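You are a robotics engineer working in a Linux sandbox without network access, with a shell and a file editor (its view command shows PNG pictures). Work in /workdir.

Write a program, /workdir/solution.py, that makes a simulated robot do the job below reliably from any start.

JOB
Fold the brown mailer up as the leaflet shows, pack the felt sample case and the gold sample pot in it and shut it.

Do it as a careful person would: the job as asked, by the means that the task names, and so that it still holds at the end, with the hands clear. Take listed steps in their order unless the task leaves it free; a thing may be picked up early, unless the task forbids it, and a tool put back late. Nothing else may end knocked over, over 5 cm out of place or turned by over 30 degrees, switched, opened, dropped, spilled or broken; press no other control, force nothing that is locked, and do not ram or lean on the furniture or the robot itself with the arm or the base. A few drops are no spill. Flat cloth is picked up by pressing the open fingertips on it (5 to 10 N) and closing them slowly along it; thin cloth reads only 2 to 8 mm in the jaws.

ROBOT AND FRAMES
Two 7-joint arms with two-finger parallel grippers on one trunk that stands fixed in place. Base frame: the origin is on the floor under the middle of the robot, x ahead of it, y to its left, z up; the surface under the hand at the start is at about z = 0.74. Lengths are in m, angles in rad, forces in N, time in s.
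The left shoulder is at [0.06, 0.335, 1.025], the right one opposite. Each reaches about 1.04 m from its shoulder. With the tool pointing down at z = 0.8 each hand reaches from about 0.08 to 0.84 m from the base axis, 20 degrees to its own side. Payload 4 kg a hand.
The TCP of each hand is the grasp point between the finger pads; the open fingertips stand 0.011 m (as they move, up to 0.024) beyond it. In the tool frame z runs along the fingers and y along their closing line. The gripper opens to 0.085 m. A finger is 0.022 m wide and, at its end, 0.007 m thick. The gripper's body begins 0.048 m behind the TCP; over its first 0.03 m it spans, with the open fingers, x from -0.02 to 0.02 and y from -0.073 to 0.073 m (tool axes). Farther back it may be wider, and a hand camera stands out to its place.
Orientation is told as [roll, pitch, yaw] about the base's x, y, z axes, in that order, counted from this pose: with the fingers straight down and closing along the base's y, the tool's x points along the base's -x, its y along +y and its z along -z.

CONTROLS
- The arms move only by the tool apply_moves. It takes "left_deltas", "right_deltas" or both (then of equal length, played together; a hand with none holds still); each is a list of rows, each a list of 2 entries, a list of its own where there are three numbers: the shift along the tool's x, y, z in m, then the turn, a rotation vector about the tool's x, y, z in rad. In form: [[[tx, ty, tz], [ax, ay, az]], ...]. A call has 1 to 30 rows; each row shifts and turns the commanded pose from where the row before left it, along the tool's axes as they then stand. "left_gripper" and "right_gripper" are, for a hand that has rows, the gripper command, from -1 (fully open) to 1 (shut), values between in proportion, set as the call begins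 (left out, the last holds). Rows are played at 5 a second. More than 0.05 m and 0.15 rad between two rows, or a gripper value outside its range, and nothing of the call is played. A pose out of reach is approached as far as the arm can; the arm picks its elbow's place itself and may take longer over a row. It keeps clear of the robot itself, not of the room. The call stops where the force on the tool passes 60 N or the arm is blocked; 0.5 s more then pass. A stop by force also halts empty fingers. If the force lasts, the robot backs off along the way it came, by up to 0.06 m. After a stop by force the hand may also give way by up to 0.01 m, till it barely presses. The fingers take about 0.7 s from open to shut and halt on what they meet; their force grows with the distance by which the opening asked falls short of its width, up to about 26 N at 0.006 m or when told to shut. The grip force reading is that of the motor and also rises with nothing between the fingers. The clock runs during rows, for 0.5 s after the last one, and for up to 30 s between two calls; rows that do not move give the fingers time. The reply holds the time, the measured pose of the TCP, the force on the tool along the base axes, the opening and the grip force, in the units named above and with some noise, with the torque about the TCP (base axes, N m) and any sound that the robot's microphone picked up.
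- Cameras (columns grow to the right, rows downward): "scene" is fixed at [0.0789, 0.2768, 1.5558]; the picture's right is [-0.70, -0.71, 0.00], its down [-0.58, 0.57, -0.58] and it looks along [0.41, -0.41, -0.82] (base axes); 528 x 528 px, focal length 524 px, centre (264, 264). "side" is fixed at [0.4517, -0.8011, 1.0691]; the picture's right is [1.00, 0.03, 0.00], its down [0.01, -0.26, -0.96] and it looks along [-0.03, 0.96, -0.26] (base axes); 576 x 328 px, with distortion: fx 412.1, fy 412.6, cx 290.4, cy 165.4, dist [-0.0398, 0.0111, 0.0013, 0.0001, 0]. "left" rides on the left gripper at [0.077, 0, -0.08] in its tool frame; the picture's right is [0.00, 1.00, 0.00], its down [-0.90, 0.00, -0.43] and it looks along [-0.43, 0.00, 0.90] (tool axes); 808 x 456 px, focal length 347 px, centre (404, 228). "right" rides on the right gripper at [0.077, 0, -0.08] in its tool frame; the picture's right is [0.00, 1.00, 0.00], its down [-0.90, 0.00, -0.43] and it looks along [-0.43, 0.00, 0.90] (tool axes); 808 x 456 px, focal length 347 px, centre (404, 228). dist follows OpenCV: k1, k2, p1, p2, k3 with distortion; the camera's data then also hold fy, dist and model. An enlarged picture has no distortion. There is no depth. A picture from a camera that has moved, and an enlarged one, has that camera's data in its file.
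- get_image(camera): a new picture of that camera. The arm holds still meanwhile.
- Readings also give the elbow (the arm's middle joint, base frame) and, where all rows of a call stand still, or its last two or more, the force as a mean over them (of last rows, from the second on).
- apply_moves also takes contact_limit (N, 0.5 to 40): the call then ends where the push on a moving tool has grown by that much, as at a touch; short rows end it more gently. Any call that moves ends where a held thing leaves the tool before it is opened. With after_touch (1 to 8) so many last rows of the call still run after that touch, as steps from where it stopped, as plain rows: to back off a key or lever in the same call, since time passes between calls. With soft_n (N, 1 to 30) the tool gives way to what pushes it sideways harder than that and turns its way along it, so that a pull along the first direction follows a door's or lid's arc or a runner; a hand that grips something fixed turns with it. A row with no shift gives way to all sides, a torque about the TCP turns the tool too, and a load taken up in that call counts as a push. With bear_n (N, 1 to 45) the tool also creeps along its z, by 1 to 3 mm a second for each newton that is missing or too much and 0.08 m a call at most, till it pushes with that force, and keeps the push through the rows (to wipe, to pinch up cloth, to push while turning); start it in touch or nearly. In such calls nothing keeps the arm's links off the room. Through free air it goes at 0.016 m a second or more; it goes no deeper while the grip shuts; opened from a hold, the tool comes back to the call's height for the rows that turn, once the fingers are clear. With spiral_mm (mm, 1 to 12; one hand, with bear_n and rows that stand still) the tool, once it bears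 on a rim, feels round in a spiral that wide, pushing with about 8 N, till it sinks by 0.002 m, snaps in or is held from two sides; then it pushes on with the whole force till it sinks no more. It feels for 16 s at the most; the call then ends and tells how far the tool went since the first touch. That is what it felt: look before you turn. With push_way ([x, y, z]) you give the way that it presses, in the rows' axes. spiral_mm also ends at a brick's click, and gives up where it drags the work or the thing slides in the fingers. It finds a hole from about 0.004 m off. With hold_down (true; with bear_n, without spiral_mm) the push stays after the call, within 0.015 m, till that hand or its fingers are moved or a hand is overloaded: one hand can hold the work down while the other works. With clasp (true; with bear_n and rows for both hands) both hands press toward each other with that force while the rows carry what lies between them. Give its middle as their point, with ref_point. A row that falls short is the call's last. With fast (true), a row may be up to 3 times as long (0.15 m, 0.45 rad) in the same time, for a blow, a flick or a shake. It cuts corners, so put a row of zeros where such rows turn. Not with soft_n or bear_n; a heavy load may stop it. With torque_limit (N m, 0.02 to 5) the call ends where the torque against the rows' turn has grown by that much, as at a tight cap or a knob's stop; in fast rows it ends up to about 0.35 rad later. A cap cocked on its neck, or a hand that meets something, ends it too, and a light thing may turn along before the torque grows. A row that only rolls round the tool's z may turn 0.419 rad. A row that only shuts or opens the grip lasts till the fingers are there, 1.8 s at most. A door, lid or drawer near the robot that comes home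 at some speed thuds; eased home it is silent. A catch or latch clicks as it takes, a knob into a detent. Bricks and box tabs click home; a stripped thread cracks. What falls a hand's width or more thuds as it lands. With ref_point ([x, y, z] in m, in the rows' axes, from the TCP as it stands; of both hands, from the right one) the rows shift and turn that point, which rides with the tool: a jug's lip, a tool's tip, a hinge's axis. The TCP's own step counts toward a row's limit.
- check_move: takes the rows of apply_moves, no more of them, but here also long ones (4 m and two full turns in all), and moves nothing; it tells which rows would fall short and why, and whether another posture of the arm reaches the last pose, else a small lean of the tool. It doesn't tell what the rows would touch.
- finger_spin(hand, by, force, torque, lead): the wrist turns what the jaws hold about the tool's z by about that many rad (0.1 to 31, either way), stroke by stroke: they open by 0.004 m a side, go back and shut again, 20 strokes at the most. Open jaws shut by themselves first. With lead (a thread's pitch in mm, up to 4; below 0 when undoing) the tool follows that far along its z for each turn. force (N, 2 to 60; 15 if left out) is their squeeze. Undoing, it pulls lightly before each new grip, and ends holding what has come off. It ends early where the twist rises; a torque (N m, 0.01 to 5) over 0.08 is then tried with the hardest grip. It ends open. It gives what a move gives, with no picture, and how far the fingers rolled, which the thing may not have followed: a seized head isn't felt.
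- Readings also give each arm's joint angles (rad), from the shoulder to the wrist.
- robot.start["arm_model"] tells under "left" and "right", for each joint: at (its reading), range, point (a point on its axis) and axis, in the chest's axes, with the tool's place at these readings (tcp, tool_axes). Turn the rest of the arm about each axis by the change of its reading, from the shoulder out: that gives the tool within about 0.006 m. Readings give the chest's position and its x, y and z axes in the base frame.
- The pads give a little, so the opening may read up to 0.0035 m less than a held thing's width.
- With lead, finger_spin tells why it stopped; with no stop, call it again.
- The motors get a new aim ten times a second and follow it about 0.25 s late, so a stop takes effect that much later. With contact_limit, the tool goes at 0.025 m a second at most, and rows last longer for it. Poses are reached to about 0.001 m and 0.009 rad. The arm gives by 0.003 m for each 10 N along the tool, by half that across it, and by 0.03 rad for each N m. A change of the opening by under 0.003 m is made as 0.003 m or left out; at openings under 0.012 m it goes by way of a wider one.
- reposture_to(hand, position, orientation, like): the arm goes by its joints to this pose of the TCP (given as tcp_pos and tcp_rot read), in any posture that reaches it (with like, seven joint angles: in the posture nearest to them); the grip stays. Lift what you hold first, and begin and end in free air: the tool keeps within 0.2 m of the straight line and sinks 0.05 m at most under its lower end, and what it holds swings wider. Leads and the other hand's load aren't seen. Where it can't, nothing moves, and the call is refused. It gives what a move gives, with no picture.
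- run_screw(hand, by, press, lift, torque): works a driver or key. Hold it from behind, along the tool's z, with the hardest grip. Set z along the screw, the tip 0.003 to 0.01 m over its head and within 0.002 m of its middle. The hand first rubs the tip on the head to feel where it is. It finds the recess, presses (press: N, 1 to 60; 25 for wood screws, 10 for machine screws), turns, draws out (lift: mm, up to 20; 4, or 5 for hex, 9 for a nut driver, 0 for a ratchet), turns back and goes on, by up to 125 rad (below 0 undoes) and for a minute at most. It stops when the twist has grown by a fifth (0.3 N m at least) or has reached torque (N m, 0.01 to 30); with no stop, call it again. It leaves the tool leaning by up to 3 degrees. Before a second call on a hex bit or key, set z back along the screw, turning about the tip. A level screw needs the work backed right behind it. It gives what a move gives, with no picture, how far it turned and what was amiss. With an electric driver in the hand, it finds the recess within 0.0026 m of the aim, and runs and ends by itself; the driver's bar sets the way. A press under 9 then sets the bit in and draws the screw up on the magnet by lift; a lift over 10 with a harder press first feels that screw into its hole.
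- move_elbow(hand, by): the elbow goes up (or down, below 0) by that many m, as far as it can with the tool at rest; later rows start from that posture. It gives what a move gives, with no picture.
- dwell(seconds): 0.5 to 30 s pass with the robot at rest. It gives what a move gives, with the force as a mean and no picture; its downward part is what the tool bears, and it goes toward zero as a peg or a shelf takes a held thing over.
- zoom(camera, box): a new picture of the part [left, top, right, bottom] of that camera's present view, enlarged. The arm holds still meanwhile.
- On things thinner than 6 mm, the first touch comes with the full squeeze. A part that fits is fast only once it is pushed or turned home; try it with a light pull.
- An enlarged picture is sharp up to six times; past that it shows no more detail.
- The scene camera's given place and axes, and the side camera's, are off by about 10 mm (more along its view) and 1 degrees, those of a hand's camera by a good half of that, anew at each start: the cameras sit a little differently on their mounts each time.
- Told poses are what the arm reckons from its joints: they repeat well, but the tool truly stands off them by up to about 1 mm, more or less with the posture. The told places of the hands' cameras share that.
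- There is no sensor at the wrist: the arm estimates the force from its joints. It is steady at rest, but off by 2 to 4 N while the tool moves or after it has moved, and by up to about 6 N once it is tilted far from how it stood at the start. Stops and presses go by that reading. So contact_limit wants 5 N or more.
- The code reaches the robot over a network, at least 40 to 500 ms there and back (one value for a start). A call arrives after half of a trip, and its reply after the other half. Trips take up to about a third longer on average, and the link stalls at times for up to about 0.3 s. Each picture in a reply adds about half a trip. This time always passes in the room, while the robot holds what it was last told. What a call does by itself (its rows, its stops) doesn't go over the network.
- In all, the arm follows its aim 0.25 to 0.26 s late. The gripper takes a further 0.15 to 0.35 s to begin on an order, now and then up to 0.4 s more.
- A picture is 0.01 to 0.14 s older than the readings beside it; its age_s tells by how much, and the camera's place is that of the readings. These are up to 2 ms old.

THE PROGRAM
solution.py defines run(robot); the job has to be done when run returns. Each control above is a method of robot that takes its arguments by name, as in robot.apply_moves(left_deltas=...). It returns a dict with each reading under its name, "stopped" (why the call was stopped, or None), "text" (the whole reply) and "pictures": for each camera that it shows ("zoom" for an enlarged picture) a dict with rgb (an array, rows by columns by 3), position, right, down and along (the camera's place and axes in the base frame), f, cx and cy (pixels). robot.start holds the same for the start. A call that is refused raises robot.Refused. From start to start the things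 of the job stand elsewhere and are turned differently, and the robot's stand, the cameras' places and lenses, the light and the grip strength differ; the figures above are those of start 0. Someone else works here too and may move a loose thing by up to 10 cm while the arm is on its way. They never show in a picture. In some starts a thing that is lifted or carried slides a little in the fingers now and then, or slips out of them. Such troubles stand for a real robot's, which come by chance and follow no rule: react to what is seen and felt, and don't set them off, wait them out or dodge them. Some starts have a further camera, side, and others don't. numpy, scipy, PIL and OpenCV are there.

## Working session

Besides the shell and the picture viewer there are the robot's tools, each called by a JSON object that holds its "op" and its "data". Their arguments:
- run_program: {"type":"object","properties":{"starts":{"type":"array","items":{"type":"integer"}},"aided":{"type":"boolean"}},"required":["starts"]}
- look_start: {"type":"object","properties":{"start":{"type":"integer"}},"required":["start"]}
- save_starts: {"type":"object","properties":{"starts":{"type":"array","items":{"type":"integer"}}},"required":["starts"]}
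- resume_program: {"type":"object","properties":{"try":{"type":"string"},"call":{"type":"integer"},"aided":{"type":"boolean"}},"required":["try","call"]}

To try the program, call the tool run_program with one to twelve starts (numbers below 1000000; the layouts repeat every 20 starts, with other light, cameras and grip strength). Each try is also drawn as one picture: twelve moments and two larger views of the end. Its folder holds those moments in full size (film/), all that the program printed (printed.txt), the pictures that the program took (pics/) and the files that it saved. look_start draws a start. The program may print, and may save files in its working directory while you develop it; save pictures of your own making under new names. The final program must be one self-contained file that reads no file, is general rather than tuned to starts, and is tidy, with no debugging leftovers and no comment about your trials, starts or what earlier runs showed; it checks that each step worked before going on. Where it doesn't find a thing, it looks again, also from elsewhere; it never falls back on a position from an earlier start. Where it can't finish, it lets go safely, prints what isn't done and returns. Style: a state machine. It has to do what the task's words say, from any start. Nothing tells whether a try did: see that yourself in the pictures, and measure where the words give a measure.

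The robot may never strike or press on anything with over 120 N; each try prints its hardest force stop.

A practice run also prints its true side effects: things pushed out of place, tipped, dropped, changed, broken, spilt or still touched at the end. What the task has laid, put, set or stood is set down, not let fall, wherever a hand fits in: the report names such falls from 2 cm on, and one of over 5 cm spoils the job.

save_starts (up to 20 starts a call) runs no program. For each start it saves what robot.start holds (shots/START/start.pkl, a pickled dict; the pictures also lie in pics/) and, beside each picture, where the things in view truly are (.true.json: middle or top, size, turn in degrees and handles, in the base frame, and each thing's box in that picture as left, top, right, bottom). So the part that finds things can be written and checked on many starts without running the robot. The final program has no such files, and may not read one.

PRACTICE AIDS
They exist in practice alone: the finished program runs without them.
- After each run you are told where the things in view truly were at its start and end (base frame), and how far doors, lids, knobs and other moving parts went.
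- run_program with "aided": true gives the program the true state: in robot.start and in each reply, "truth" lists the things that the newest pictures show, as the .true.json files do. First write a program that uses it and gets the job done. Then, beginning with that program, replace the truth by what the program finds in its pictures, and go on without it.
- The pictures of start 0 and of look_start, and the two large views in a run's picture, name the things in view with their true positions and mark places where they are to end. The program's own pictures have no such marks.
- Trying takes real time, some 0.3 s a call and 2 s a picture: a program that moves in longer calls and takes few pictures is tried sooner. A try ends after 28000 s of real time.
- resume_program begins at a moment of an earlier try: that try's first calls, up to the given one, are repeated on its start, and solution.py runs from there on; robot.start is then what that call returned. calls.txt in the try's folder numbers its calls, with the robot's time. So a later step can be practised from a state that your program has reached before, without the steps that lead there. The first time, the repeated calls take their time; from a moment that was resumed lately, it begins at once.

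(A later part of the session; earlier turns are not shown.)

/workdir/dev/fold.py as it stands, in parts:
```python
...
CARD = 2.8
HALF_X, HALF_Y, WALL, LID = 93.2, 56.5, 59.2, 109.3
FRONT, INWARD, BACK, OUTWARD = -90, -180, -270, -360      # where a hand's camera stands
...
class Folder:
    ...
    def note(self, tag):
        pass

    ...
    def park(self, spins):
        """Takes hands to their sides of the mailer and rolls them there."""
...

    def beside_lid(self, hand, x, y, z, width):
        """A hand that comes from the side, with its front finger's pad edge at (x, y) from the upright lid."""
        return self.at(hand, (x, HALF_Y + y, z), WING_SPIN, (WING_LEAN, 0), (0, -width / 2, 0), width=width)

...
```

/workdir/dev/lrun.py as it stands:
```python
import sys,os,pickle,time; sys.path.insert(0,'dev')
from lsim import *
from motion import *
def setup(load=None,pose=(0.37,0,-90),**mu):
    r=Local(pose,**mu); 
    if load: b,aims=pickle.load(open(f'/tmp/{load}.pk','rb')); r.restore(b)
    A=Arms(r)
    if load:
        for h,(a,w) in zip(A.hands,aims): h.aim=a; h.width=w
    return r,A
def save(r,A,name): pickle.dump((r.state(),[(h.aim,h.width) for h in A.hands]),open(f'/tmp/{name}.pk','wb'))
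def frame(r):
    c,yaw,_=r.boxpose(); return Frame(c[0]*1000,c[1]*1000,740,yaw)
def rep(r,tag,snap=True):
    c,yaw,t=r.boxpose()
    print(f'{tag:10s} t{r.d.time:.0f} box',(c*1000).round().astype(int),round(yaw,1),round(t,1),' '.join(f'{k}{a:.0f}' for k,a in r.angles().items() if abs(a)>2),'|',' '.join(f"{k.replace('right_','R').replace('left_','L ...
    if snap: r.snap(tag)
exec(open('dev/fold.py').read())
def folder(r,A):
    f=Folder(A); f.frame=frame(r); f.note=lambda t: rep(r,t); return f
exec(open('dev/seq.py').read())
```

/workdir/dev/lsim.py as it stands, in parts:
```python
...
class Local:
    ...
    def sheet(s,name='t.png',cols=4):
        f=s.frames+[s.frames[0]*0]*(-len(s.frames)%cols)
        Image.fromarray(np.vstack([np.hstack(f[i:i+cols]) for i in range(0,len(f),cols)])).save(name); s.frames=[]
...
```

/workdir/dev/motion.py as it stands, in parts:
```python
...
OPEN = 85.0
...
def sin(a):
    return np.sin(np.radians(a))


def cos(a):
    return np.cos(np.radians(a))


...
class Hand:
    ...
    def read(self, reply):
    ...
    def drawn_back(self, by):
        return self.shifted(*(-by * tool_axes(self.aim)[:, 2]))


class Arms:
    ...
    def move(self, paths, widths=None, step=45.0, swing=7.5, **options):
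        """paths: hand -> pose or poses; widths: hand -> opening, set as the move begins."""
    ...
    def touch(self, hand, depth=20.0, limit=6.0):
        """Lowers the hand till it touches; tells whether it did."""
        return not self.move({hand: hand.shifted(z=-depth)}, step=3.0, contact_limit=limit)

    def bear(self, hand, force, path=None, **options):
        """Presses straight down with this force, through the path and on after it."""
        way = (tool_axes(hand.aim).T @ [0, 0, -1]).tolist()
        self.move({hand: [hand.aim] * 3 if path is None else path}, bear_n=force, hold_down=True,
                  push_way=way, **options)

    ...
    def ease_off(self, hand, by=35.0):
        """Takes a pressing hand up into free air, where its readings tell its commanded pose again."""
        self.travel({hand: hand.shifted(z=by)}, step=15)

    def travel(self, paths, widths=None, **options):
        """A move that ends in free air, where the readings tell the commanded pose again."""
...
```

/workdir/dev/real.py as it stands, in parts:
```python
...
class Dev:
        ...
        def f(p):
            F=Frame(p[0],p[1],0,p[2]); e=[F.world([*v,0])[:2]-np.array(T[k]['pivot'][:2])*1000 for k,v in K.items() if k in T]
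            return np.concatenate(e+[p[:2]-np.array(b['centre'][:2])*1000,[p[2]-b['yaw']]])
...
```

```bash
cd /workdir && python - <<'E'
s=open('dev/fold.py').read()
i=s.index("    def beside_lid(")
s=s[:i]+'''    def steady(self, hand):
        """Presses the tray down by the top of a side wall, clear of the lid's way."""
        def pose(z):
            return self.at(hand, (88.5, -5, z), OUTWARD, (14, 0), (-11, 0, 0), width=64)
        self.arms.travel({hand: [pose(110) + [*self.frame.axes[:, 0] * 30 * hand.side, 0, 0, 0], pose(74)]}, {hand: 64})
        self.arms.touch(hand, 20)
        self.arms.bear(hand, 28)

    def fold_wing(self, hand):
        """Sweeps a wing flat against the upright lid, so that it springs back to square."""
        def pose(angle, z=112, radius=36, push=0):
            lean = np.interp(angle, (0, 90, 150), (24, 14, 8)), np.interp(angle, (30, 90, 150), (0, -9, -15))
            return self.at(hand, (82.1 + radius * cos(angle), HALF_Y + 2 + push - radius * sin(angle), z), BACK, lean, width=0)
        self.arms.travel({hand: [pose(-10, 150, 115), pose(-30, 112, 90), pose(-45)]}, {hand: 0})
        self.note("behind")
        self.arms.move({hand: [pose(a) for a in range(-30, 151, 15)] + [pose(160, radius=38, push=WING_PUSH)]}, step=14)
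        self.note("flat")
        self.arms.move({hand: [pose(135, radius=42), pose(105, radius=44), pose(75, radius=60), pose(60, 150, 130)]}, step=20)
        self.note("wing")

    def fold_tuck(self, hand):
        """Pinches the tuck flap and bends it forward while the lid gives way backward."""
        def pose(back, lean, radius=16, width=CARD):
            at = (0, HALF_Y + 2 + LID * sin(back) - radius * sin(lean), 60.6 + LID * cos(back) + radius * cos(lean))
            return self.at(hand, at, OUTWARD, (0, -lean), width=width)
        self.arms.travel({hand: [pose(0, 8, 85, 60) + [*self.frame.axes[:, 0] * 150, 0, 0, 0], pose(0, 8, 85, 60), pose(0, 8, 16, 60)]}, {hand: 60})
        self.arms.move({hand: [pose(2, 8)] * 4}, {hand: 0})
        self.note("pinched")
        self.arms.move({hand: [pose(t * TUCK_BACK, 8 + t * (TUCK_LEAN - 8)) for t in np.linspace(0.2, 1, 5)]}, step=12)
        self.note("tuck")
        self.arms.move({hand: [pose(TUCK_BACK / 2, 50), pose(5, 42)]}, step=20)
        self.arms.move({}, {hand: 40})
        self.arms.move({hand: hand.drawn_back(60)})
        self.note("tuck rest")

    def over_lid(self, hand, front, rear):
        """Puts the front fingertip and the rear one each at its (y, z)."""
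        gap = np.subtract(rear, front)
        width, (y, z) = np.hypot(*gap), np.add(front, rear) / 2
        return self.at(hand, (0, y, z), OUTWARD, (0, np.degrees(np.arctan2(-gap[1], gap[0]))), width=width), width


WING_PUSH, TUCK_BACK, TUCK_LEAN = 8, 30, 62
PRESS_LEAN, PRESS_X = 50, 90
'''
open('dev/fold.py','w').write(s)
E
cat > dev/l5.py <<'E'
from lrun import *
r,A=setup('p4'); L,R=A.hands; f=folder(r,A)
r.views=[(40,25)]; r.kw=dict(scale=1100,at=(0,20,120)); loc=lambda:frame(r)
try:
    f.park({L:BACK,R:OUTWARD}); f.frame=loc(); f.steady(R); f.note('steady'); f.fold_wing(L)
    A.ease_off(R,40); f.park({L:OUTWARD,R:BACK}); f.frame=loc(); f.steady(L); f.note('steady'); f.fold_wing(R)
    f.park({R:OUTWARD}); save(r,A,'p5'); f.fold_tuck(R); save(r,A,'p6')
finally: r.sheet(cols=4)
E
python dev/l5.py 2>&1 | tail -18 | sed 's/rfe90 rbe90//; s/rout90 rtop90 rin90//; s/lout90 ltop90 lin90//; s/lfe90 lbe90//' | cut -c1-330
```

```text
steady     t284 box [460 -54 741] -89.3 0.0 front84 back85 tuck15     | Rpad0:rtop=7 Rpad1:rtop=7 
behind     t286 box [460 -54 741] -89.3 0.0 front84 back85 tuck15     | Rpad0:rtop=7 Rpad1:rtop=7 
flat       t289 box [469 -52 772] -94.6 19.2 front84 back85 lid3 tuck111  rwing-7 rout90 rtop92 rin89 lfe91 lbe91 lwing97 lout91 ltop91 lin90 | Rpad0:rtop=29 Rpad1:rtop=28 Lfoll0:lwing=4 Lpad0:lwing=4 Rcoup1:rwing=8 Lback0:lwing=4 Lcoup0:tuck=28 Lcoup0:lwing=7 Rblock:tuck=7 Rcoup1:lid=17 Lpad1:ltop=14 Rpalm:tuck=15 Rcoup1:tuck=4
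wing       t292 box [468 -46 748] -93.9 4.4 front84 back81 tuck58 rfe89 rbe89 rwing-7 rout89 rtop90 rin90  lwing54  | Lcoup0:tuck=26 Rpalm:tuck=11 Rcoup1:tuck=5 Lcoup0:lwing=3 Rpad1:rtop=29 Lpad1:ltop=9 Rpad0:rtop=7 
steady     t302 box [477 -58 741] -94.7 0.0 front84 back81 tuck57  rwing-6   lwing56  | Rpad1:rtop=20 Lknuckle0:lwing=1 
behind     t306 box [479 -46 742] -92.1 0.3 front84 back89 tuck57  rwing-3   lwing58  | Rfoll0:rwing=13 Lpad0:lout=8 Lbody:lwing=1 Rpad0:rwing=2 
flat       t309 box [427 -58 741] -117.6 0.0 front84 back92 tuck57  rwing-6   lwing53  | Rpad0:rwing=6 Rfoll0:rwing=12 Lbody:lwing=2 Lpad0:lout=8 Rpad1:rwing=4 Lpad1:lout=2 Rknuckle0:rwing=6 Rknuckle1:rwing=1 Rcoup1:lid=1 Lblock:lwing=1 
wing       t312 box [413 -60 741] -124.7 0.0 front84 back92 tuck57  rwing-6   lwing53  | Rcoup1:lid=1 Lblock:lwing=0 Rpad1:rwing=0 
pinched    t318 box [415 -60 741] -124.0 0.0 front84 back92 tuck57  rwing-6   lwing53  |  
tuck       t321 box [421 -70 748] -118.2 7.2 front84 back81 lid28 tuck89  rwing-6  lfe89 lbe89 lwing47 lout89 ltop91 lin90 | Rcoup0:tuck=23 Lblock:lwing=0 
tuck rest  t324 box [422 -74 741] -118.7 0.0 front84 back91 lid9 tuck58  rwing-6   lwing55  | Rcoup0:tuck=11 Lblock:lwing=2 
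```

View /workdir/t.png

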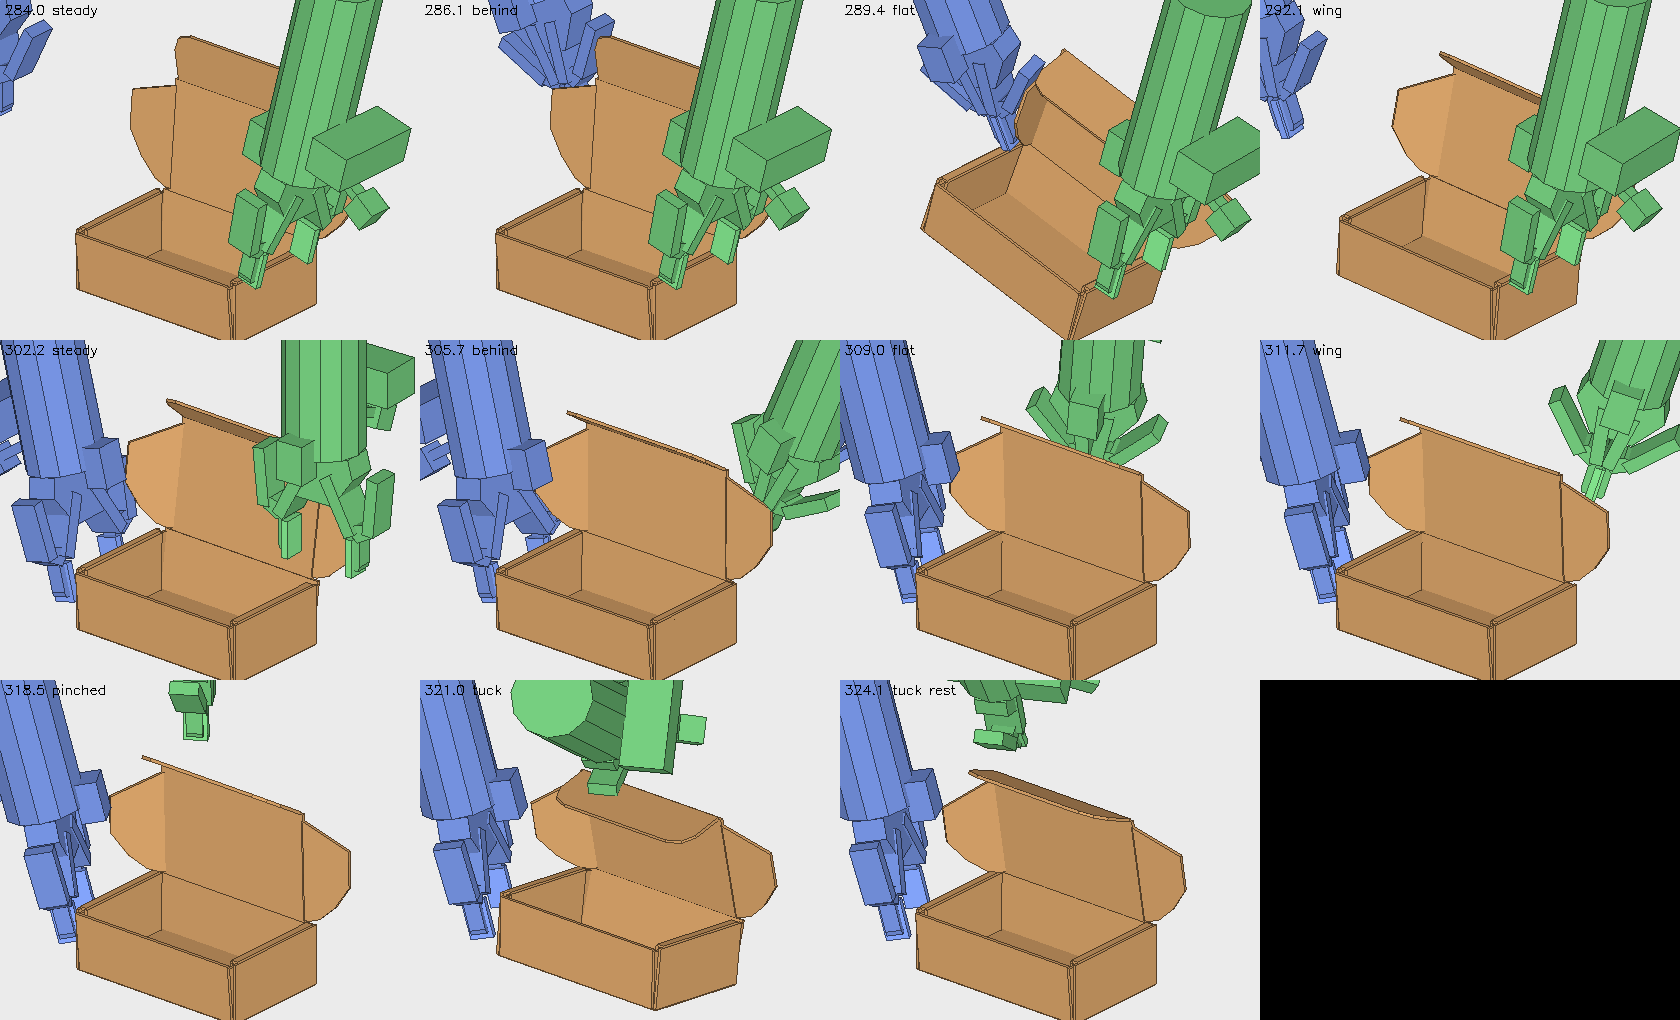

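```bash
cd /workdir && python - <<'E'
s=open('dev/fold.py').read()
i=s.index("    def fold_wing("); j=s.index("    def fold_tuck(")
s=s[:i]+'''    def clamp(self, hand):
        """Holds the tray by a side wall."""
        def pose(x, z):
            return self.at(hand, (x, -19 - 0.5 * (z - 22), z), BACK, (0, -27), width=9.6)
        self.arms.travel({hand: [pose(130, 100), pose(89.8, 85), pose(89.8, 22)]}, {hand: 34}, step=25)
        self.arms.move({hand: [hand.aim] * 3}, {hand: 0})

    def unclamp(self, hand):
        self.arms.move({}, {hand: 30})
        self.arms.travel({hand: [hand.drawn_back(70), self.at(hand, (160, -55, 120), BACK, (5, -15), width=0)]})

    def fold_wing(self, hand):
        """Sweeps a wing flat against the upright lid, so that it springs back to square."""
        def pose(angle, radius=38, up=0, push=0):
            lean = np.interp(angle, (0, 90, 150), (26, 22, 12)), np.interp(angle, (0, 45, 90, 150), (14, 8, -8, -16))
            z = np.interp(angle, (45, 130), (100, 116)) + up
            return self.at(hand, (82.1 + radius * cos(angle), HALF_Y + 2 + push - radius * sin(angle), z), BACK, lean, width=0)
        self.arms.travel({hand: [pose(10, 125, 40), pose(-30, 100), pose(-50, 50)]}, {hand: 0})
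        self.note("behind")
        for a in range(-30, 151, 30):
            self.arms.move({hand: [pose(a - 15), pose(a)]}, step=14)
            self.note("sweep")
        self.arms.move({hand: [pose(160, 38, 0, WING_PUSH)]}, step=14)
        self.note("flat")
        self.arms.move({hand: [pose(135, 42), pose(105, 46), pose(80, 62), pose(50, 130, 30)]}, step=20)
        self.note("wing")

'''+s[j:]
open('dev/fold.py','w').write(s)
E
cat > dev/l5.py <<'E'
from lrun import *
r,A=setup('p4'); L,R=A.hands; f=folder(r,A)
r.views=[(40,25)]; r.kw=dict(scale=1100,at=(0,20,120)); loc=lambda:frame(r)
try:
    f.park({R:BACK}); f.frame=loc(); f.clamp(L); f.note('clamp'); f.fold_wing(R)
    f.clamp(R); f.unclamp(L); f.note('clamp'); f.fold_wing(L); f.unclamp(R); f.clamp(L)
    f.park({R:OUTWARD}); save(r,A,'p5'); f.fold_tuck(R); save(r,A,'p6')
finally: r.sheet(cols=6)
E
cat > /tmp/flt <<'E'
sed -E 's/ [lr](fe|be|out|top|in)(8[89]|9[012])//g' | cut -c1-300
E
chmod +x /tmp/flt; python dev/l5.py 2>&1 | tail -28 | /tmp/flt
```

```text
clamp      t280 box [459 -55 741] -90.0 0.0 front84 back85 tuck15 | Lpad1:lout=28 Lpad0:lin=26 
behind     t283 box [459 -55 741] -90.0 0.0 front84 back85 tuck15 | Lpad1:lout=28 Lpad0:lin=26 
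sweep      t284 box [459 -55 741] -90.0 0.0 front84 back85 tuck15 | Lpad1:lout=28 Lpad0:lin=27 
sweep      t284 box [458 -55 742] -90.5 0.3 front84 back92 lid2 tuck15 rwing4 | Lpad1:lout=28 Lpad0:lin=27 Rpad0:rwing=1 
sweep      t285 box [456 -55 743] -91.2 0.7 front84 back92 lid9 tuck15 rwing21 | Rpad0:rwing=1 Lpad1:lout=23 Lpad0:lin=27 Rpad1:rwing=4 
sweep      t286 box [457 -55 744] -90.8 1.3 front84 back92 lid6 tuck15 rwing60 | Rpad1:rwing=3 Lpad1:lout=25 Lpad0:lin=25 
sweep      t287 box [459 -53 749] -89.9 4.1 front84 back92 lid13 tuck18 rwing76 | Rpad1:rwing=3 Lpad1:lout=30 Lpad0:lin=23 Rcoup1:tuck=7 
sweep      t288 box [462 -49 756] -87.9 9.2 front84 back92 lid12 tuck35 rwing82 | Rcoup1:tuck=18 Rpad1:rwing=3 Lpad1:lout=32 Lpad0:lin=21 Lcam:tuck=8 Rback1:rwing=3 
sweep      t289 box [465 -46 763] -85.7 13.3 front84 back92 lid7 tuck56 rwing86 | Lcam:tuck=9 Rcoup1:tuck=29 Rback1:rwing=4 Lpad1:lout=36 Lpad0:lin=20 Rcoup1:rwing=4 Lknuckle0:front=7 Lcoup0:front=5 
flat       t290 box [472 -45 765] -81.6 14.5 front81 back92 lid3 tuck67 rwing90 | Lcoup0:front=10 Lcam:tuck=7 Rcoup1:tuck=27 Rcoup1:rwing=3 Lpad1:lout=37 Lpad0:lin=20 
wing       t293 box [457 -55 742] -90.0 1.0 front81 back91 tuck27 rwing44 | Lcoup0:front=11 Lcam:tuck=6 Rcoup1:tuck=23 Rcoup1:rwing=2 Lpad1:lout=37 Lpad0:lin=26 Rback1:rwing=3 
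clamp      t299 box [457 -55 742] -90.1 0.9 front82 back91 tuck27 rwing44 | Lpad1:lout=27 Lpad0:lin=27 Rpad0:rout=26 Rpad1:rin=26 
behind     t301 box [457 -55 742] -90.1 0.9 front82 back91 tuck27 rwing44 | Rpad0:rout=25 Rpad1:rin=25 
sweep      t302 box [457 -55 742] -90.1 0.9 front82 back91 tuck27 rwing44 | Rpad0:rout=25 Rpad1:rin=25 
sweep      t303 box [457 -54 742] -89.7 0.4 front82 back92 lid3 tuck27 rwing44 lwing3 | Rpad0:rout=25 Rpad1:rin=28 Lpad1:lwing=1 
sweep      t304 box [455 -55 743] -88.9 0.8 front82 back92 lid11 tuck27 rwing44 lwing16 | Lpad1:lwing=1 Rpad0:rout=26 Rpad1:rin=27 Lpad0:lwing=4 
sweep      t305 box [457 -55 744] -89.3 1.7 front82 back92 lid7 tuck27 rwing44 lwing58 | Lpad0:lwing=4 Rpad0:rout=23 Rpad1:rin=24 
sweep      t306 box [458 -58 749] -89.9 4.1 front82 back92 lid11 tuck31 rwing44 lwing74 | Lpad0:lwing=3 Rpad0:rout=32 Rpad1:rin=25 Lcoup0:tuck=7 Rcam:tuck=2 
sweep      t306 box [457 -61 756] -89.8 8.4 front82 back92 lid10 tuck42 rwing44 lwing79 | Lcoup0:tuck=21 Rcam:tuck=10 Lpad0:lwing=3 Rpad0:rout=32 Rpad1:rin=21 Lcoup0:lwing=4 Lback0:lwing=2 
sweep      t307 box [461 -65 761] -92.7 12.0 front82 back92 lid8 tuck54 rwing44 lwing82 | Lcoup0:tuck=34 Rcam:tuck=16 Lback0:lwing=2 Lcoup0:lwing=4 Rpad0:rout=36 Rpad1:rin=19 
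flat       t308 box [469 -66 763] -97.4 13.4 front81 back92 lid5 tuck64 rwing44 lwing86 | Lcoup0:tuck=30 Rcam:tuck=12 Lcoup0:lwing=3 Rpad0:rout=36 Rpad1:rin=18 Rcoup1:front=5 
wing       t311 box [456 -54 743] -90.1 1.9 front81 back92 tuck27 rwing44 lwing44 | Rcoup1:front=8 Lcoup0:tuck=26 Rcam:tuck=9 Lcoup0:lwing=3 Rpad0:rout=36 Rpad1:rin=26 Lback0:lwing=3 Rknuckle0:rout=4 
pinched    t323 box [456 -55 741] -90.1 0.1 front82 back87 tuck12 rwing44 lwing44 | Rpad0:rout=25 Rpad1:rin=25 Lpad1:lout=28 Lpad0:lin=28 Rpad0:tuck=9 Rpad1:tuck=8 
tuck       t326 box [457 -55 741] -89.8 0.0 front82 back81 lid-18 tuck88 rwing44 lwing44 | Rpad0:tuck=20 Rpad1:tuck=27 Lpad1:lout=30 Lpad0:lin=28 Lbump:Rblock=10 
tuck rest  t329 box [456 -55 742] -90.0 0.3 front82 back86 lid-3 tuck45 rwing44 lwing44 | Rpad0:tuck=9 Rpad1:tuck=10 Lpad1:lout=27 Lpad0:lin=26 Lbump:Rblock=14 
```

```bash
cd /workdir && python - <<'E'
s=open('dev/fold.py').read()
s=s.replace("""np.interp(angle, (0, 90, 150), (26, 22, 12)), np.interp(angle, (0, 45, 90, 150), (14, 8, -8, -16))""","""np.interp(angle, (0, 60, 110, 150), (28, 36, 36, 26)), np.interp(angle, (0, 45, 90, 150), (12, 4, -12, -20))""")
s=s.replace("""(x, -19 - 0.5 * (z - 22), z), BACK, (0, -27), width=9.6)""","""(x, -4 - 0.7 * (z - 30), z), BACK, (0, -36), width=9.6)""").replace("pose(89.8, 22)]","pose(89.8, 30)]")
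s=s.replace("at = (0, HALF_Y + 2 + LID","at = (22, HALF_Y + 2 + LID")
open('dev/fold.py','w').write(s)
E
python dev/l5.py 2>&1 | tail -28 | /tmp/flt
```

```text
clamp      t281 box [459 -55 741] -90.1 0.0 front84 back85 tuck15 | Lpad1:lout=13 Lpad0:lin=13 
behind     t283 box [459 -55 741] -90.1 0.0 front84 back85 tuck15 | Lpad1:lout=14 Lpad0:lin=14 
sweep      t284 box [459 -55 741] -90.1 0.0 front84 back85 tuck15 | Lpad1:lout=14 Lpad0:lin=17 
sweep      t285 box [458 -55 741] -90.5 0.1 front84 back92 lid2 tuck15 rwing4 | Lpad1:lout=29 Lpad0:lin=18 Rpad0:rwing=1 
sweep      t286 box [457 -54 743] -91.0 0.7 front84 back92 lid9 tuck15 rwing21 | Rpad0:rwing=1 Lpad1:lout=28 Lpad0:lin=25 Rpad1:rwing=3 
sweep      t287 box [457 -54 744] -91.0 1.3 front84 back92 lid6 tuck15 rwing59 | Rpad1:rwing=3 Lpad1:lout=27 Lpad0:lin=24 
sweep      t288 box [458 -55 744] -90.3 1.3 front84 back92 lid3 tuck15 rwing93 | Rpad1:rwing=3 Lpad1:lout=28 Lpad0:lin=24 
sweep      t288 box [459 -54 744] -89.5 1.6 front84 back92 tuck15 rwing130 | Rpad1:rwing=6 Lpad1:lout=22 Lpad0:lin=13 
sweep      t289 box [459 -54 743] -89.6 1.1 front84 back81 lid-3 tuck15 rwing139 | Rpad1:rwing=3 Lpad1:lout=26 Lpad0:lin=23 
flat       t290 box [460 -55 744] -89.4 1.2 front84 back81 lid-9 tuck15 rwing147 | Rpad1:rwing=2 Lpad1:lout=29 Lpad0:lin=27 
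wing       t293 box [459 -55 742] -90.1 0.1 front84 back83 tuck15 rwing79 | Rpad1:rwing=2 Lpad1:lout=29 Lpad0:lin=24 
clamp      t299 box [458 -54 741] -90.0 0.0 front84 back84 tuck15 rwing79 | Lpad1:lout=14 Lpad0:lin=17 Rpad0:rout=14 Rpad1:rin=17 !Rmiss=164 !Rmin=57 [-29.  63. -91. 142. -87. -65.  50.]
behind     t302 box [458 -54 741] -90.0 0.0 front84 back84 tuck15 rwing79 | Rpad0:rout=14 Rpad1:rin=17 
sweep      t303 box [458 -54 741] -90.0 0.0 front84 back85 tuck15 rwing79 | Rpad0:rout=14 Rpad1:rin=13 
sweep      t304 box [458 -54 741] -89.6 0.1 front84 back92 lid2 tuck15 rwing79 lwing4 | Rpad0:rout=26 Rpad1:rin=17 Lpad1:lwing=1 
sweep      t305 box [456 -55 743] -89.1 0.7 front84 back92 lid9 tuck15 rwing79 lwing21 | Lpad1:lwing=1 Rpad0:rout=28 Rpad1:rin=25 Lpad0:lwing=4 
sweep      t305 box [457 -55 744] -89.1 1.4 front84 back92 lid6 tuck15 rwing79 lwing59 | Lpad0:lwing=3 Rpad0:rout=28 Rpad1:rin=26 
sweep      t306 box [458 -55 744] -89.8 1.4 front84 back92 lid3 tuck15 rwing79 lwing93 | Lpad0:lwing=3 Rpad0:rout=28 Rpad1:rin=24 
sweep      t307 box [459 -56 744] -90.5 1.6 front84 back92 tuck15 rwing79 lwing130 | Lpad0:lwing=5 Rpad0:rout=23 Rpad1:rin=14 
sweep      t308 box [459 -55 744] -90.5 1.2 front84 back81 lid-3 tuck15 rwing79 lwing139 | Lpad0:lwing=4 Rpad0:rout=24 Rpad1:rin=21 
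flat       t309 box [460 -55 744] -90.7 1.2 front84 back81 lid-8 tuck15 rwing79 lwing148 | Lpad0:lwing=2 Rpad0:rout=30 Rpad1:rin=24 
wing       t312 box [458 -55 742] -90.0 0.1 front84 back84 tuck15 rwing78 lwing80 | Lpad0:lwing=2 Rpad0:rout=30 Rpad1:rin=21 
pinched    t324 box [458 -55 741] -90.1 0.0 front85 back88 tuck10 rwing78 lwing79 | Rpad0:rout=12 Rpad1:rin=13 Lpad1:lout=14 Lpad0:lin=17 Rpad1:tuck=7 Rpad0:tuck=7 
tuck       t327 box [459 -56 742] -89.8 1.1 front85 back81 lid-15 tuck87 rwing78 lwing79 | Rpad0:tuck=12 Rpad1:tuck=15 Lpad1:lout=19 Lpad0:lin=19 
tuck rest  t330 box [459 -55 741] -90.1 0.0 front85 back86 tuck44 rwing78 lwing79 | Rpad0:tuck=7 Rpad1:tuck=8 Lpad1:lout=14 Lpad0:lin=17 
```

View /workdir/t.png

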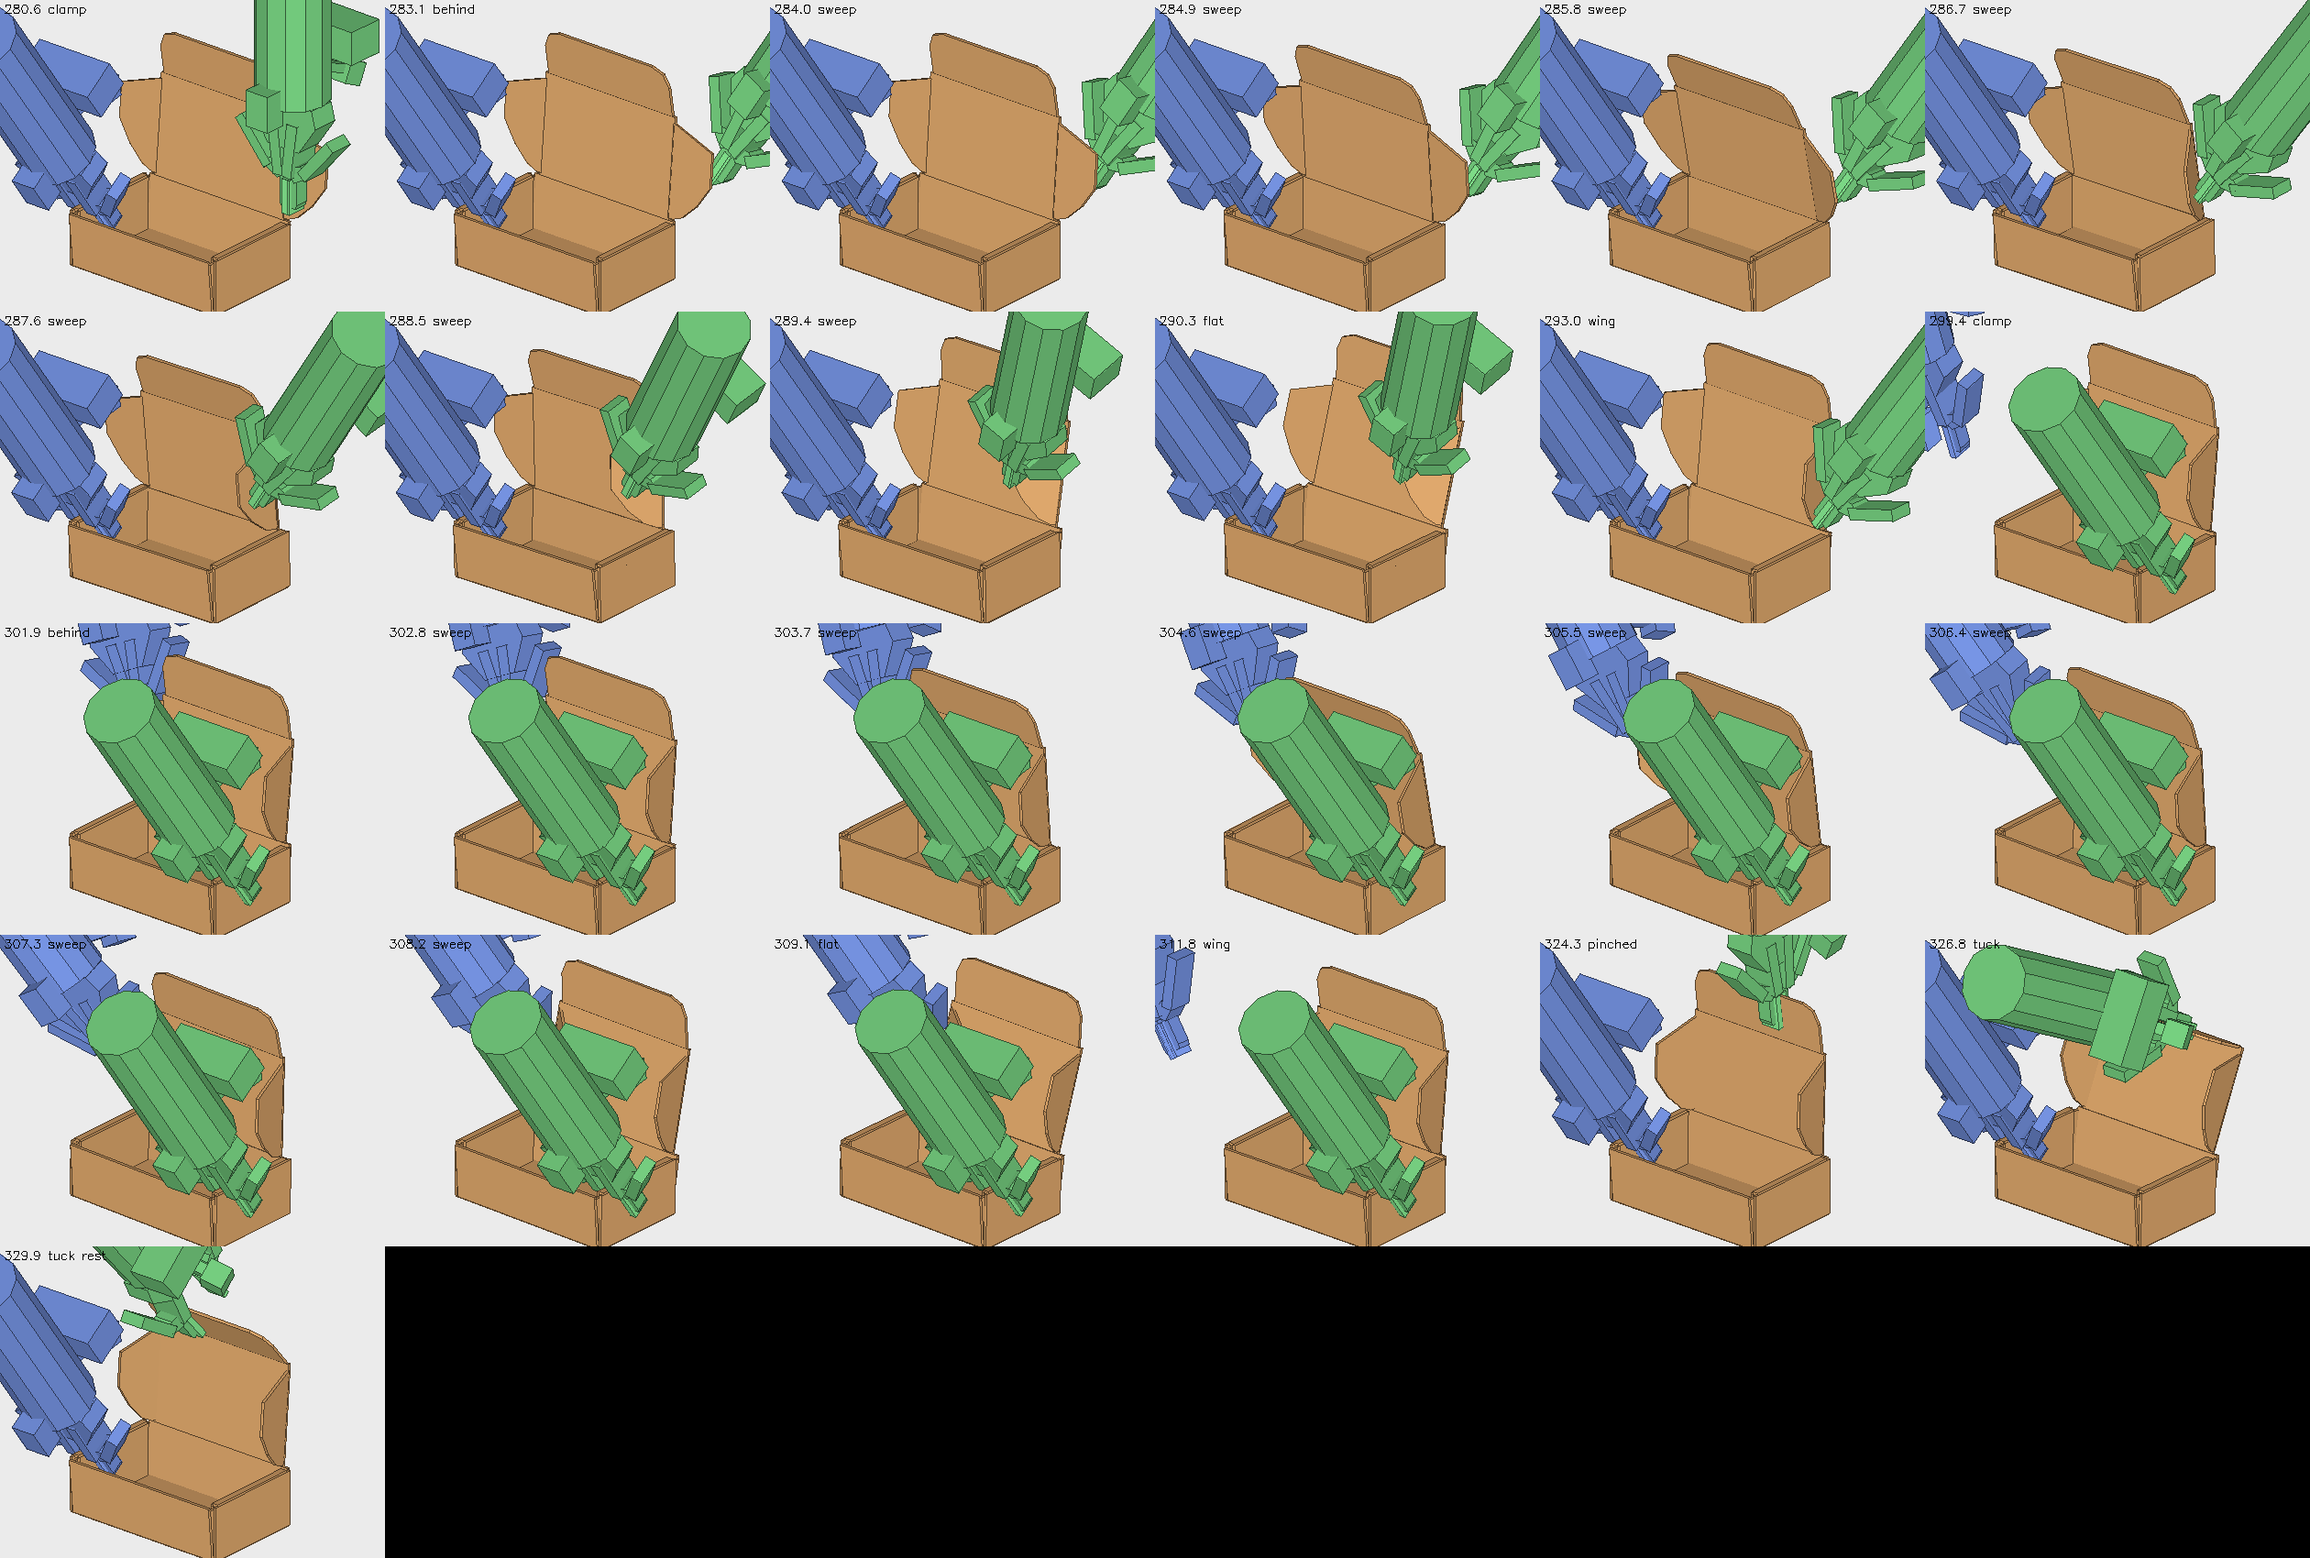

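```bash
cd /workdir && python - <<'E'
s=open('dev/fold.py').read()
s=s.replace("""(x, -4 - 0.7 * (z - 30), z), BACK, (0, -36), width=9.6)""","""(x, -16 - 0.5 * (z - 24), z), BACK, (0, -26), width=9.6)""").replace("pose(89.8, 30)]","pose(89.8, 24)]")
s=s.replace("at = (22, HALF_Y + 2 + LID","at = (28, HALF_Y + 2 + LID")
s=s.replace("""        for a in range(-30, 151, 30):
            self.arms.move({hand: [pose(a - 15), pose(a)]}, step=14)
            self.note("sweep")
        self.arms.move({hand: [pose(160, 38, 0, WING_PUSH)]}, step=14)
""","""        self.arms.move({hand: [pose(a) for a in range(-45, 151, 15)] + [pose(165, 40, 0, WING_PUSH)]}, step=14)
""")
s=s.replace("WING_PUSH, TUCK_BACK, TUCK_LEAN = 8, 30, 62","WING_PUSH, TUCK_BACK, TUCK_LEAN = 24, 34, 64")
open('dev/fold.py','w').write(s)
E
python dev/l5.py 2>&1 | tail -28 | /tmp/flt
```

```text
clamp      t280 box [459 -55 741] -90.1 0.0 front84 back85 tuck15 | Lpad1:lout=13 Lpad0:lin=18 
behind     t283 box [459 -55 741] -90.1 0.0 front84 back85 tuck15 | Lpad1:lout=14 Lpad0:lin=18 
flat       t287 box [461 -54 742] -89.1 0.7 front84 back81 lid-10 tuck14 rwing167 | Lpad1:lout=31 Lpad0:lin=26 Rpad0:rwing=2 Rpad1:rwing=6 
wing       t290 box [459 -55 741] -90.1 0.1 front84 back81 tuck14 rwing92 | Rpad0:rwing=1 Rpad1:rwing=2 Lpad1:lout=26 Lpad0:lin=25 
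clamp      t296 box [459 -54 741] -90.0 0.0 front84 back82 tuck15 rwing91 | Lpad1:lout=23 Lpad0:lin=18 Rpad0:rout=14 Rpad1:rin=14 
behind     t298 box [459 -54 741] -90.0 0.0 front84 back82 tuck15 rwing91 | Rpad0:rout=14 Rpad1:rin=14 
flat       t302 box [461 -55 742] -91.0 0.8 front84 back81 lid-10 tuck14 rwing91 lwing167 | Rpad0:rout=31 Rpad1:rin=26 Lpad1:lwing=2 Lpad0:lwing=6 
wing       t305 box [459 -54 742] -90.0 0.1 front84 back81 tuck14 rwing90 lwing92 | Lpad0:lwing=2 Lpad1:lwing=1 Rpad0:rout=28 Rpad1:rin=23 
pinched    t317 box [459 -55 741] -90.1 0.0 front85 back88 tuck10 rwing90 lwing91 | Rpad0:rout=14 Rpad1:rin=18 Lpad1:lout=25 Lpad0:lin=18 Rpad0:tuck=7 Rpad1:tuck=7 
tuck       t320 box [459 -55 742] -89.9 1.0 front85 back81 lid-19 tuck93 rwing90 lwing91 | Rpad0:tuck=10 Rpad1:tuck=12 Lpad1:lout=24 Lpad0:lin=29 
tuck rest  t323 box [459 -55 741] -90.1 0.0 front85 back88 lid-3 tuck47 rwing90 lwing91 | Rpad0:tuck=9 Rpad1:tuck=8 Lpad1:lout=15 Lpad0:lin=14 
```

```bash
cd /workdir && python - <<'E'
s=open('dev/fold.py').read()
i=s.index("    def steady("); j=s.index("    def clamp(")
s=s[:i]+s[j:]
i=s.index("    def over_lid("); j=s.index("WING_PUSH, TUCK_BACK")
s=s[:i]+'''    def back_stop(self, hand):
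        """Sets the fingertips against the back wall, so that the tray can't slide away."""
        def pose(x, y, z):
            return self.at(hand, (x, y, z), BACK, (50, 12), (0, -11, 0), width=0)
        self.arms.travel({hand: [pose(170, 20, 110), pose(150, 85, 50), pose(20, 75, 24), pose(12, 58.5, 24)]}, {hand: 0}, step=30)

    def shut_lid(self, hand):
        """The front finger folds the tuck flap in and draws it down; the rear one follows on the lid."""
        def pose(lid, tuck, lean, up=0, width=62, radius=31):
            face = lid - tuck
            y = HALF_Y + 1 - LID * cos(lid) - radius * cos(face) + CARD / 2 * sin(face)
            z = 60.6 + LID * sin(lid) + radius * sin(face) + CARD / 2 * cos(face) + up
            return self.at(hand, (15, y, z), OUTWARD, (0, lean), (0, -width / 2, 0), width=width)
        self.arms.travel({hand: [pose(90, 47, -10, 70), pose(90, 47, -10, 25)]}, {hand: 62})
        for lid, tuck, lean in ((88, 65, -10), (82, 80, -8), (70, 76, -4), (58, 78, 0), (47, 90, 0), (38, 104, -2), (31, 110, -5),
                                (25, 109, -8), (19, 105, -11)):
            self.arms.move({hand: pose(lid, tuck, lean)}, step=8)
            self.note("closing")

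        def rear(y, z):
            return self.at(hand, (15, y, z), OUTWARD, (0, -11), (0, OPEN / 2, 0), width=OPEN)
        self.arms.move({hand: [rear(12, 76)] * 2}, {hand: OPEN})
        self.note("opened")
        self.arms.move({hand: [rear(8, 68), rear(4, 60)]}, step=4)
        self.note("pressed")
        self.arms.move({hand: [rear(4, 70), rear(4, 120)]}, step=10)
        self.note("let go")


'''+s[j:]
open('dev/fold.py','w').write(s)
E
cat > dev/l6.py <<'E'
from lrun import *
r,A=setup('p6'); L,R=A.hands; f=folder(r,A)
r.views=[(90,3)]; r.kw=dict(scale=1300,at=(0,10,110)); loc=lambda:frame(r)
try:
    A.travel({R:f.at(R,(150,-20,260),OUTWARD)}); f.unclamp(L); f.back_stop(L); f.note('stop'); f.shut_lid(R); save(r,A,'p7')
finally: r.sheet(cols=5)
E
python dev/l6.py 2>&1 | tail -28 | /tmp/flt
```

```text
stop       t330 box [459 -55 741] -89.3 0.0 front85 back88 lid-3 tuck47 rwing90 lwing90 | Lpad1:lout=16 Lpad0:lin=18 Lpad1:back=1 !Lelb=367 
closing    t334 box [459 -54 741] -89.1 0.0 front85 back88 lid-3 tuck47 rwing90 lwing90 | Lpad1:back=0 
closing    t335 box [459 -54 741] -89.0 0.0 front85 back88 lid-3 tuck47 rwing90 lwing90 | Lpad1:back=0 
closing    t336 box [459 -52 741] -88.8 0.0 front85 back92 tuck47 rwing90 lwing90 | Rpad1:lid=5 Lblock:lid=1 
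closing    t337 box [446 -67 769] -72.4 29.8 front85 back81 lid65 tuck48 rwing90 lwing90 | Lblock:lid=7 Rpad1:lid=18 Rpad1:tuck=7 Lpad1:back=3 Lknuckle0:back=6 Lknuckle1:lid=3 Lback0:back=2 
closing    t338 box [448 -66 778] -70.5 40.4 front85 back81 lid87 tuck37 rwing90 lwing90 | Rpad1:lid=13 Lback0:back=13 Rpad0:tuck=4 
closing    t340 box [450 -65 778] -72.1 40.3 front92 back81 lid94 tuck38 rwing90 lwing90 | Lback0:back=17 Rpad1:lid=19 Rpad0:tuck=19 
closing    t340 box [449 -63 775] -73.2 36.9 front92 back80 lid94 tuck40 rwing90 lwing90 | Lback0:back=16 Rpad1:lid=28 Rpad0:tuck=24 Lpad0:back=2 
closing    t341 box [450 -61 770] -75.8 31.1 front92 back80 lid93 tuck43 rwing90 lwing90 | Lpad0:back=15 Lback0:back=11 Rpad1:lid=39 Rpad0:tuck=30 Lknuckle1:back=6 
closing    t342 box [449 -63 766] -80.0 26.3 front92 back80 lid93 tuck47 rwing89 lwing90 | Lknuckle1:back=21 Rpad1:lid=48 Rpad0:tuck=31 Lpad0:back=9 
opened     t343 box [447 -66 759] -83.6 18.5 front92 back80 lid93 tuck46 rwing89 lwing90 | Lknuckle1:back=15 Rpad1:lid=41 Rpad0:tuck=30 Lknuckle0:back=11 
pressed    t345 box [458 -74 745] -88.9 3.7 front91 back80 lid97 tuck12 rwing89 lwing89 | Rpad1:lid=34 Rpad0:tuck=33 Lknuckle1:back=20 Lknuckle0:back=24 
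let go     t347 box [460 -73 741] -88.5 0.0 front91 back89 lid54 tuck39 rwing89 lwing89 | Lknuckle0:back=13 Rpad1:lid=10 Rpad0:tuck=26 Lpad0:back=2 Lpad1:back=0 
```

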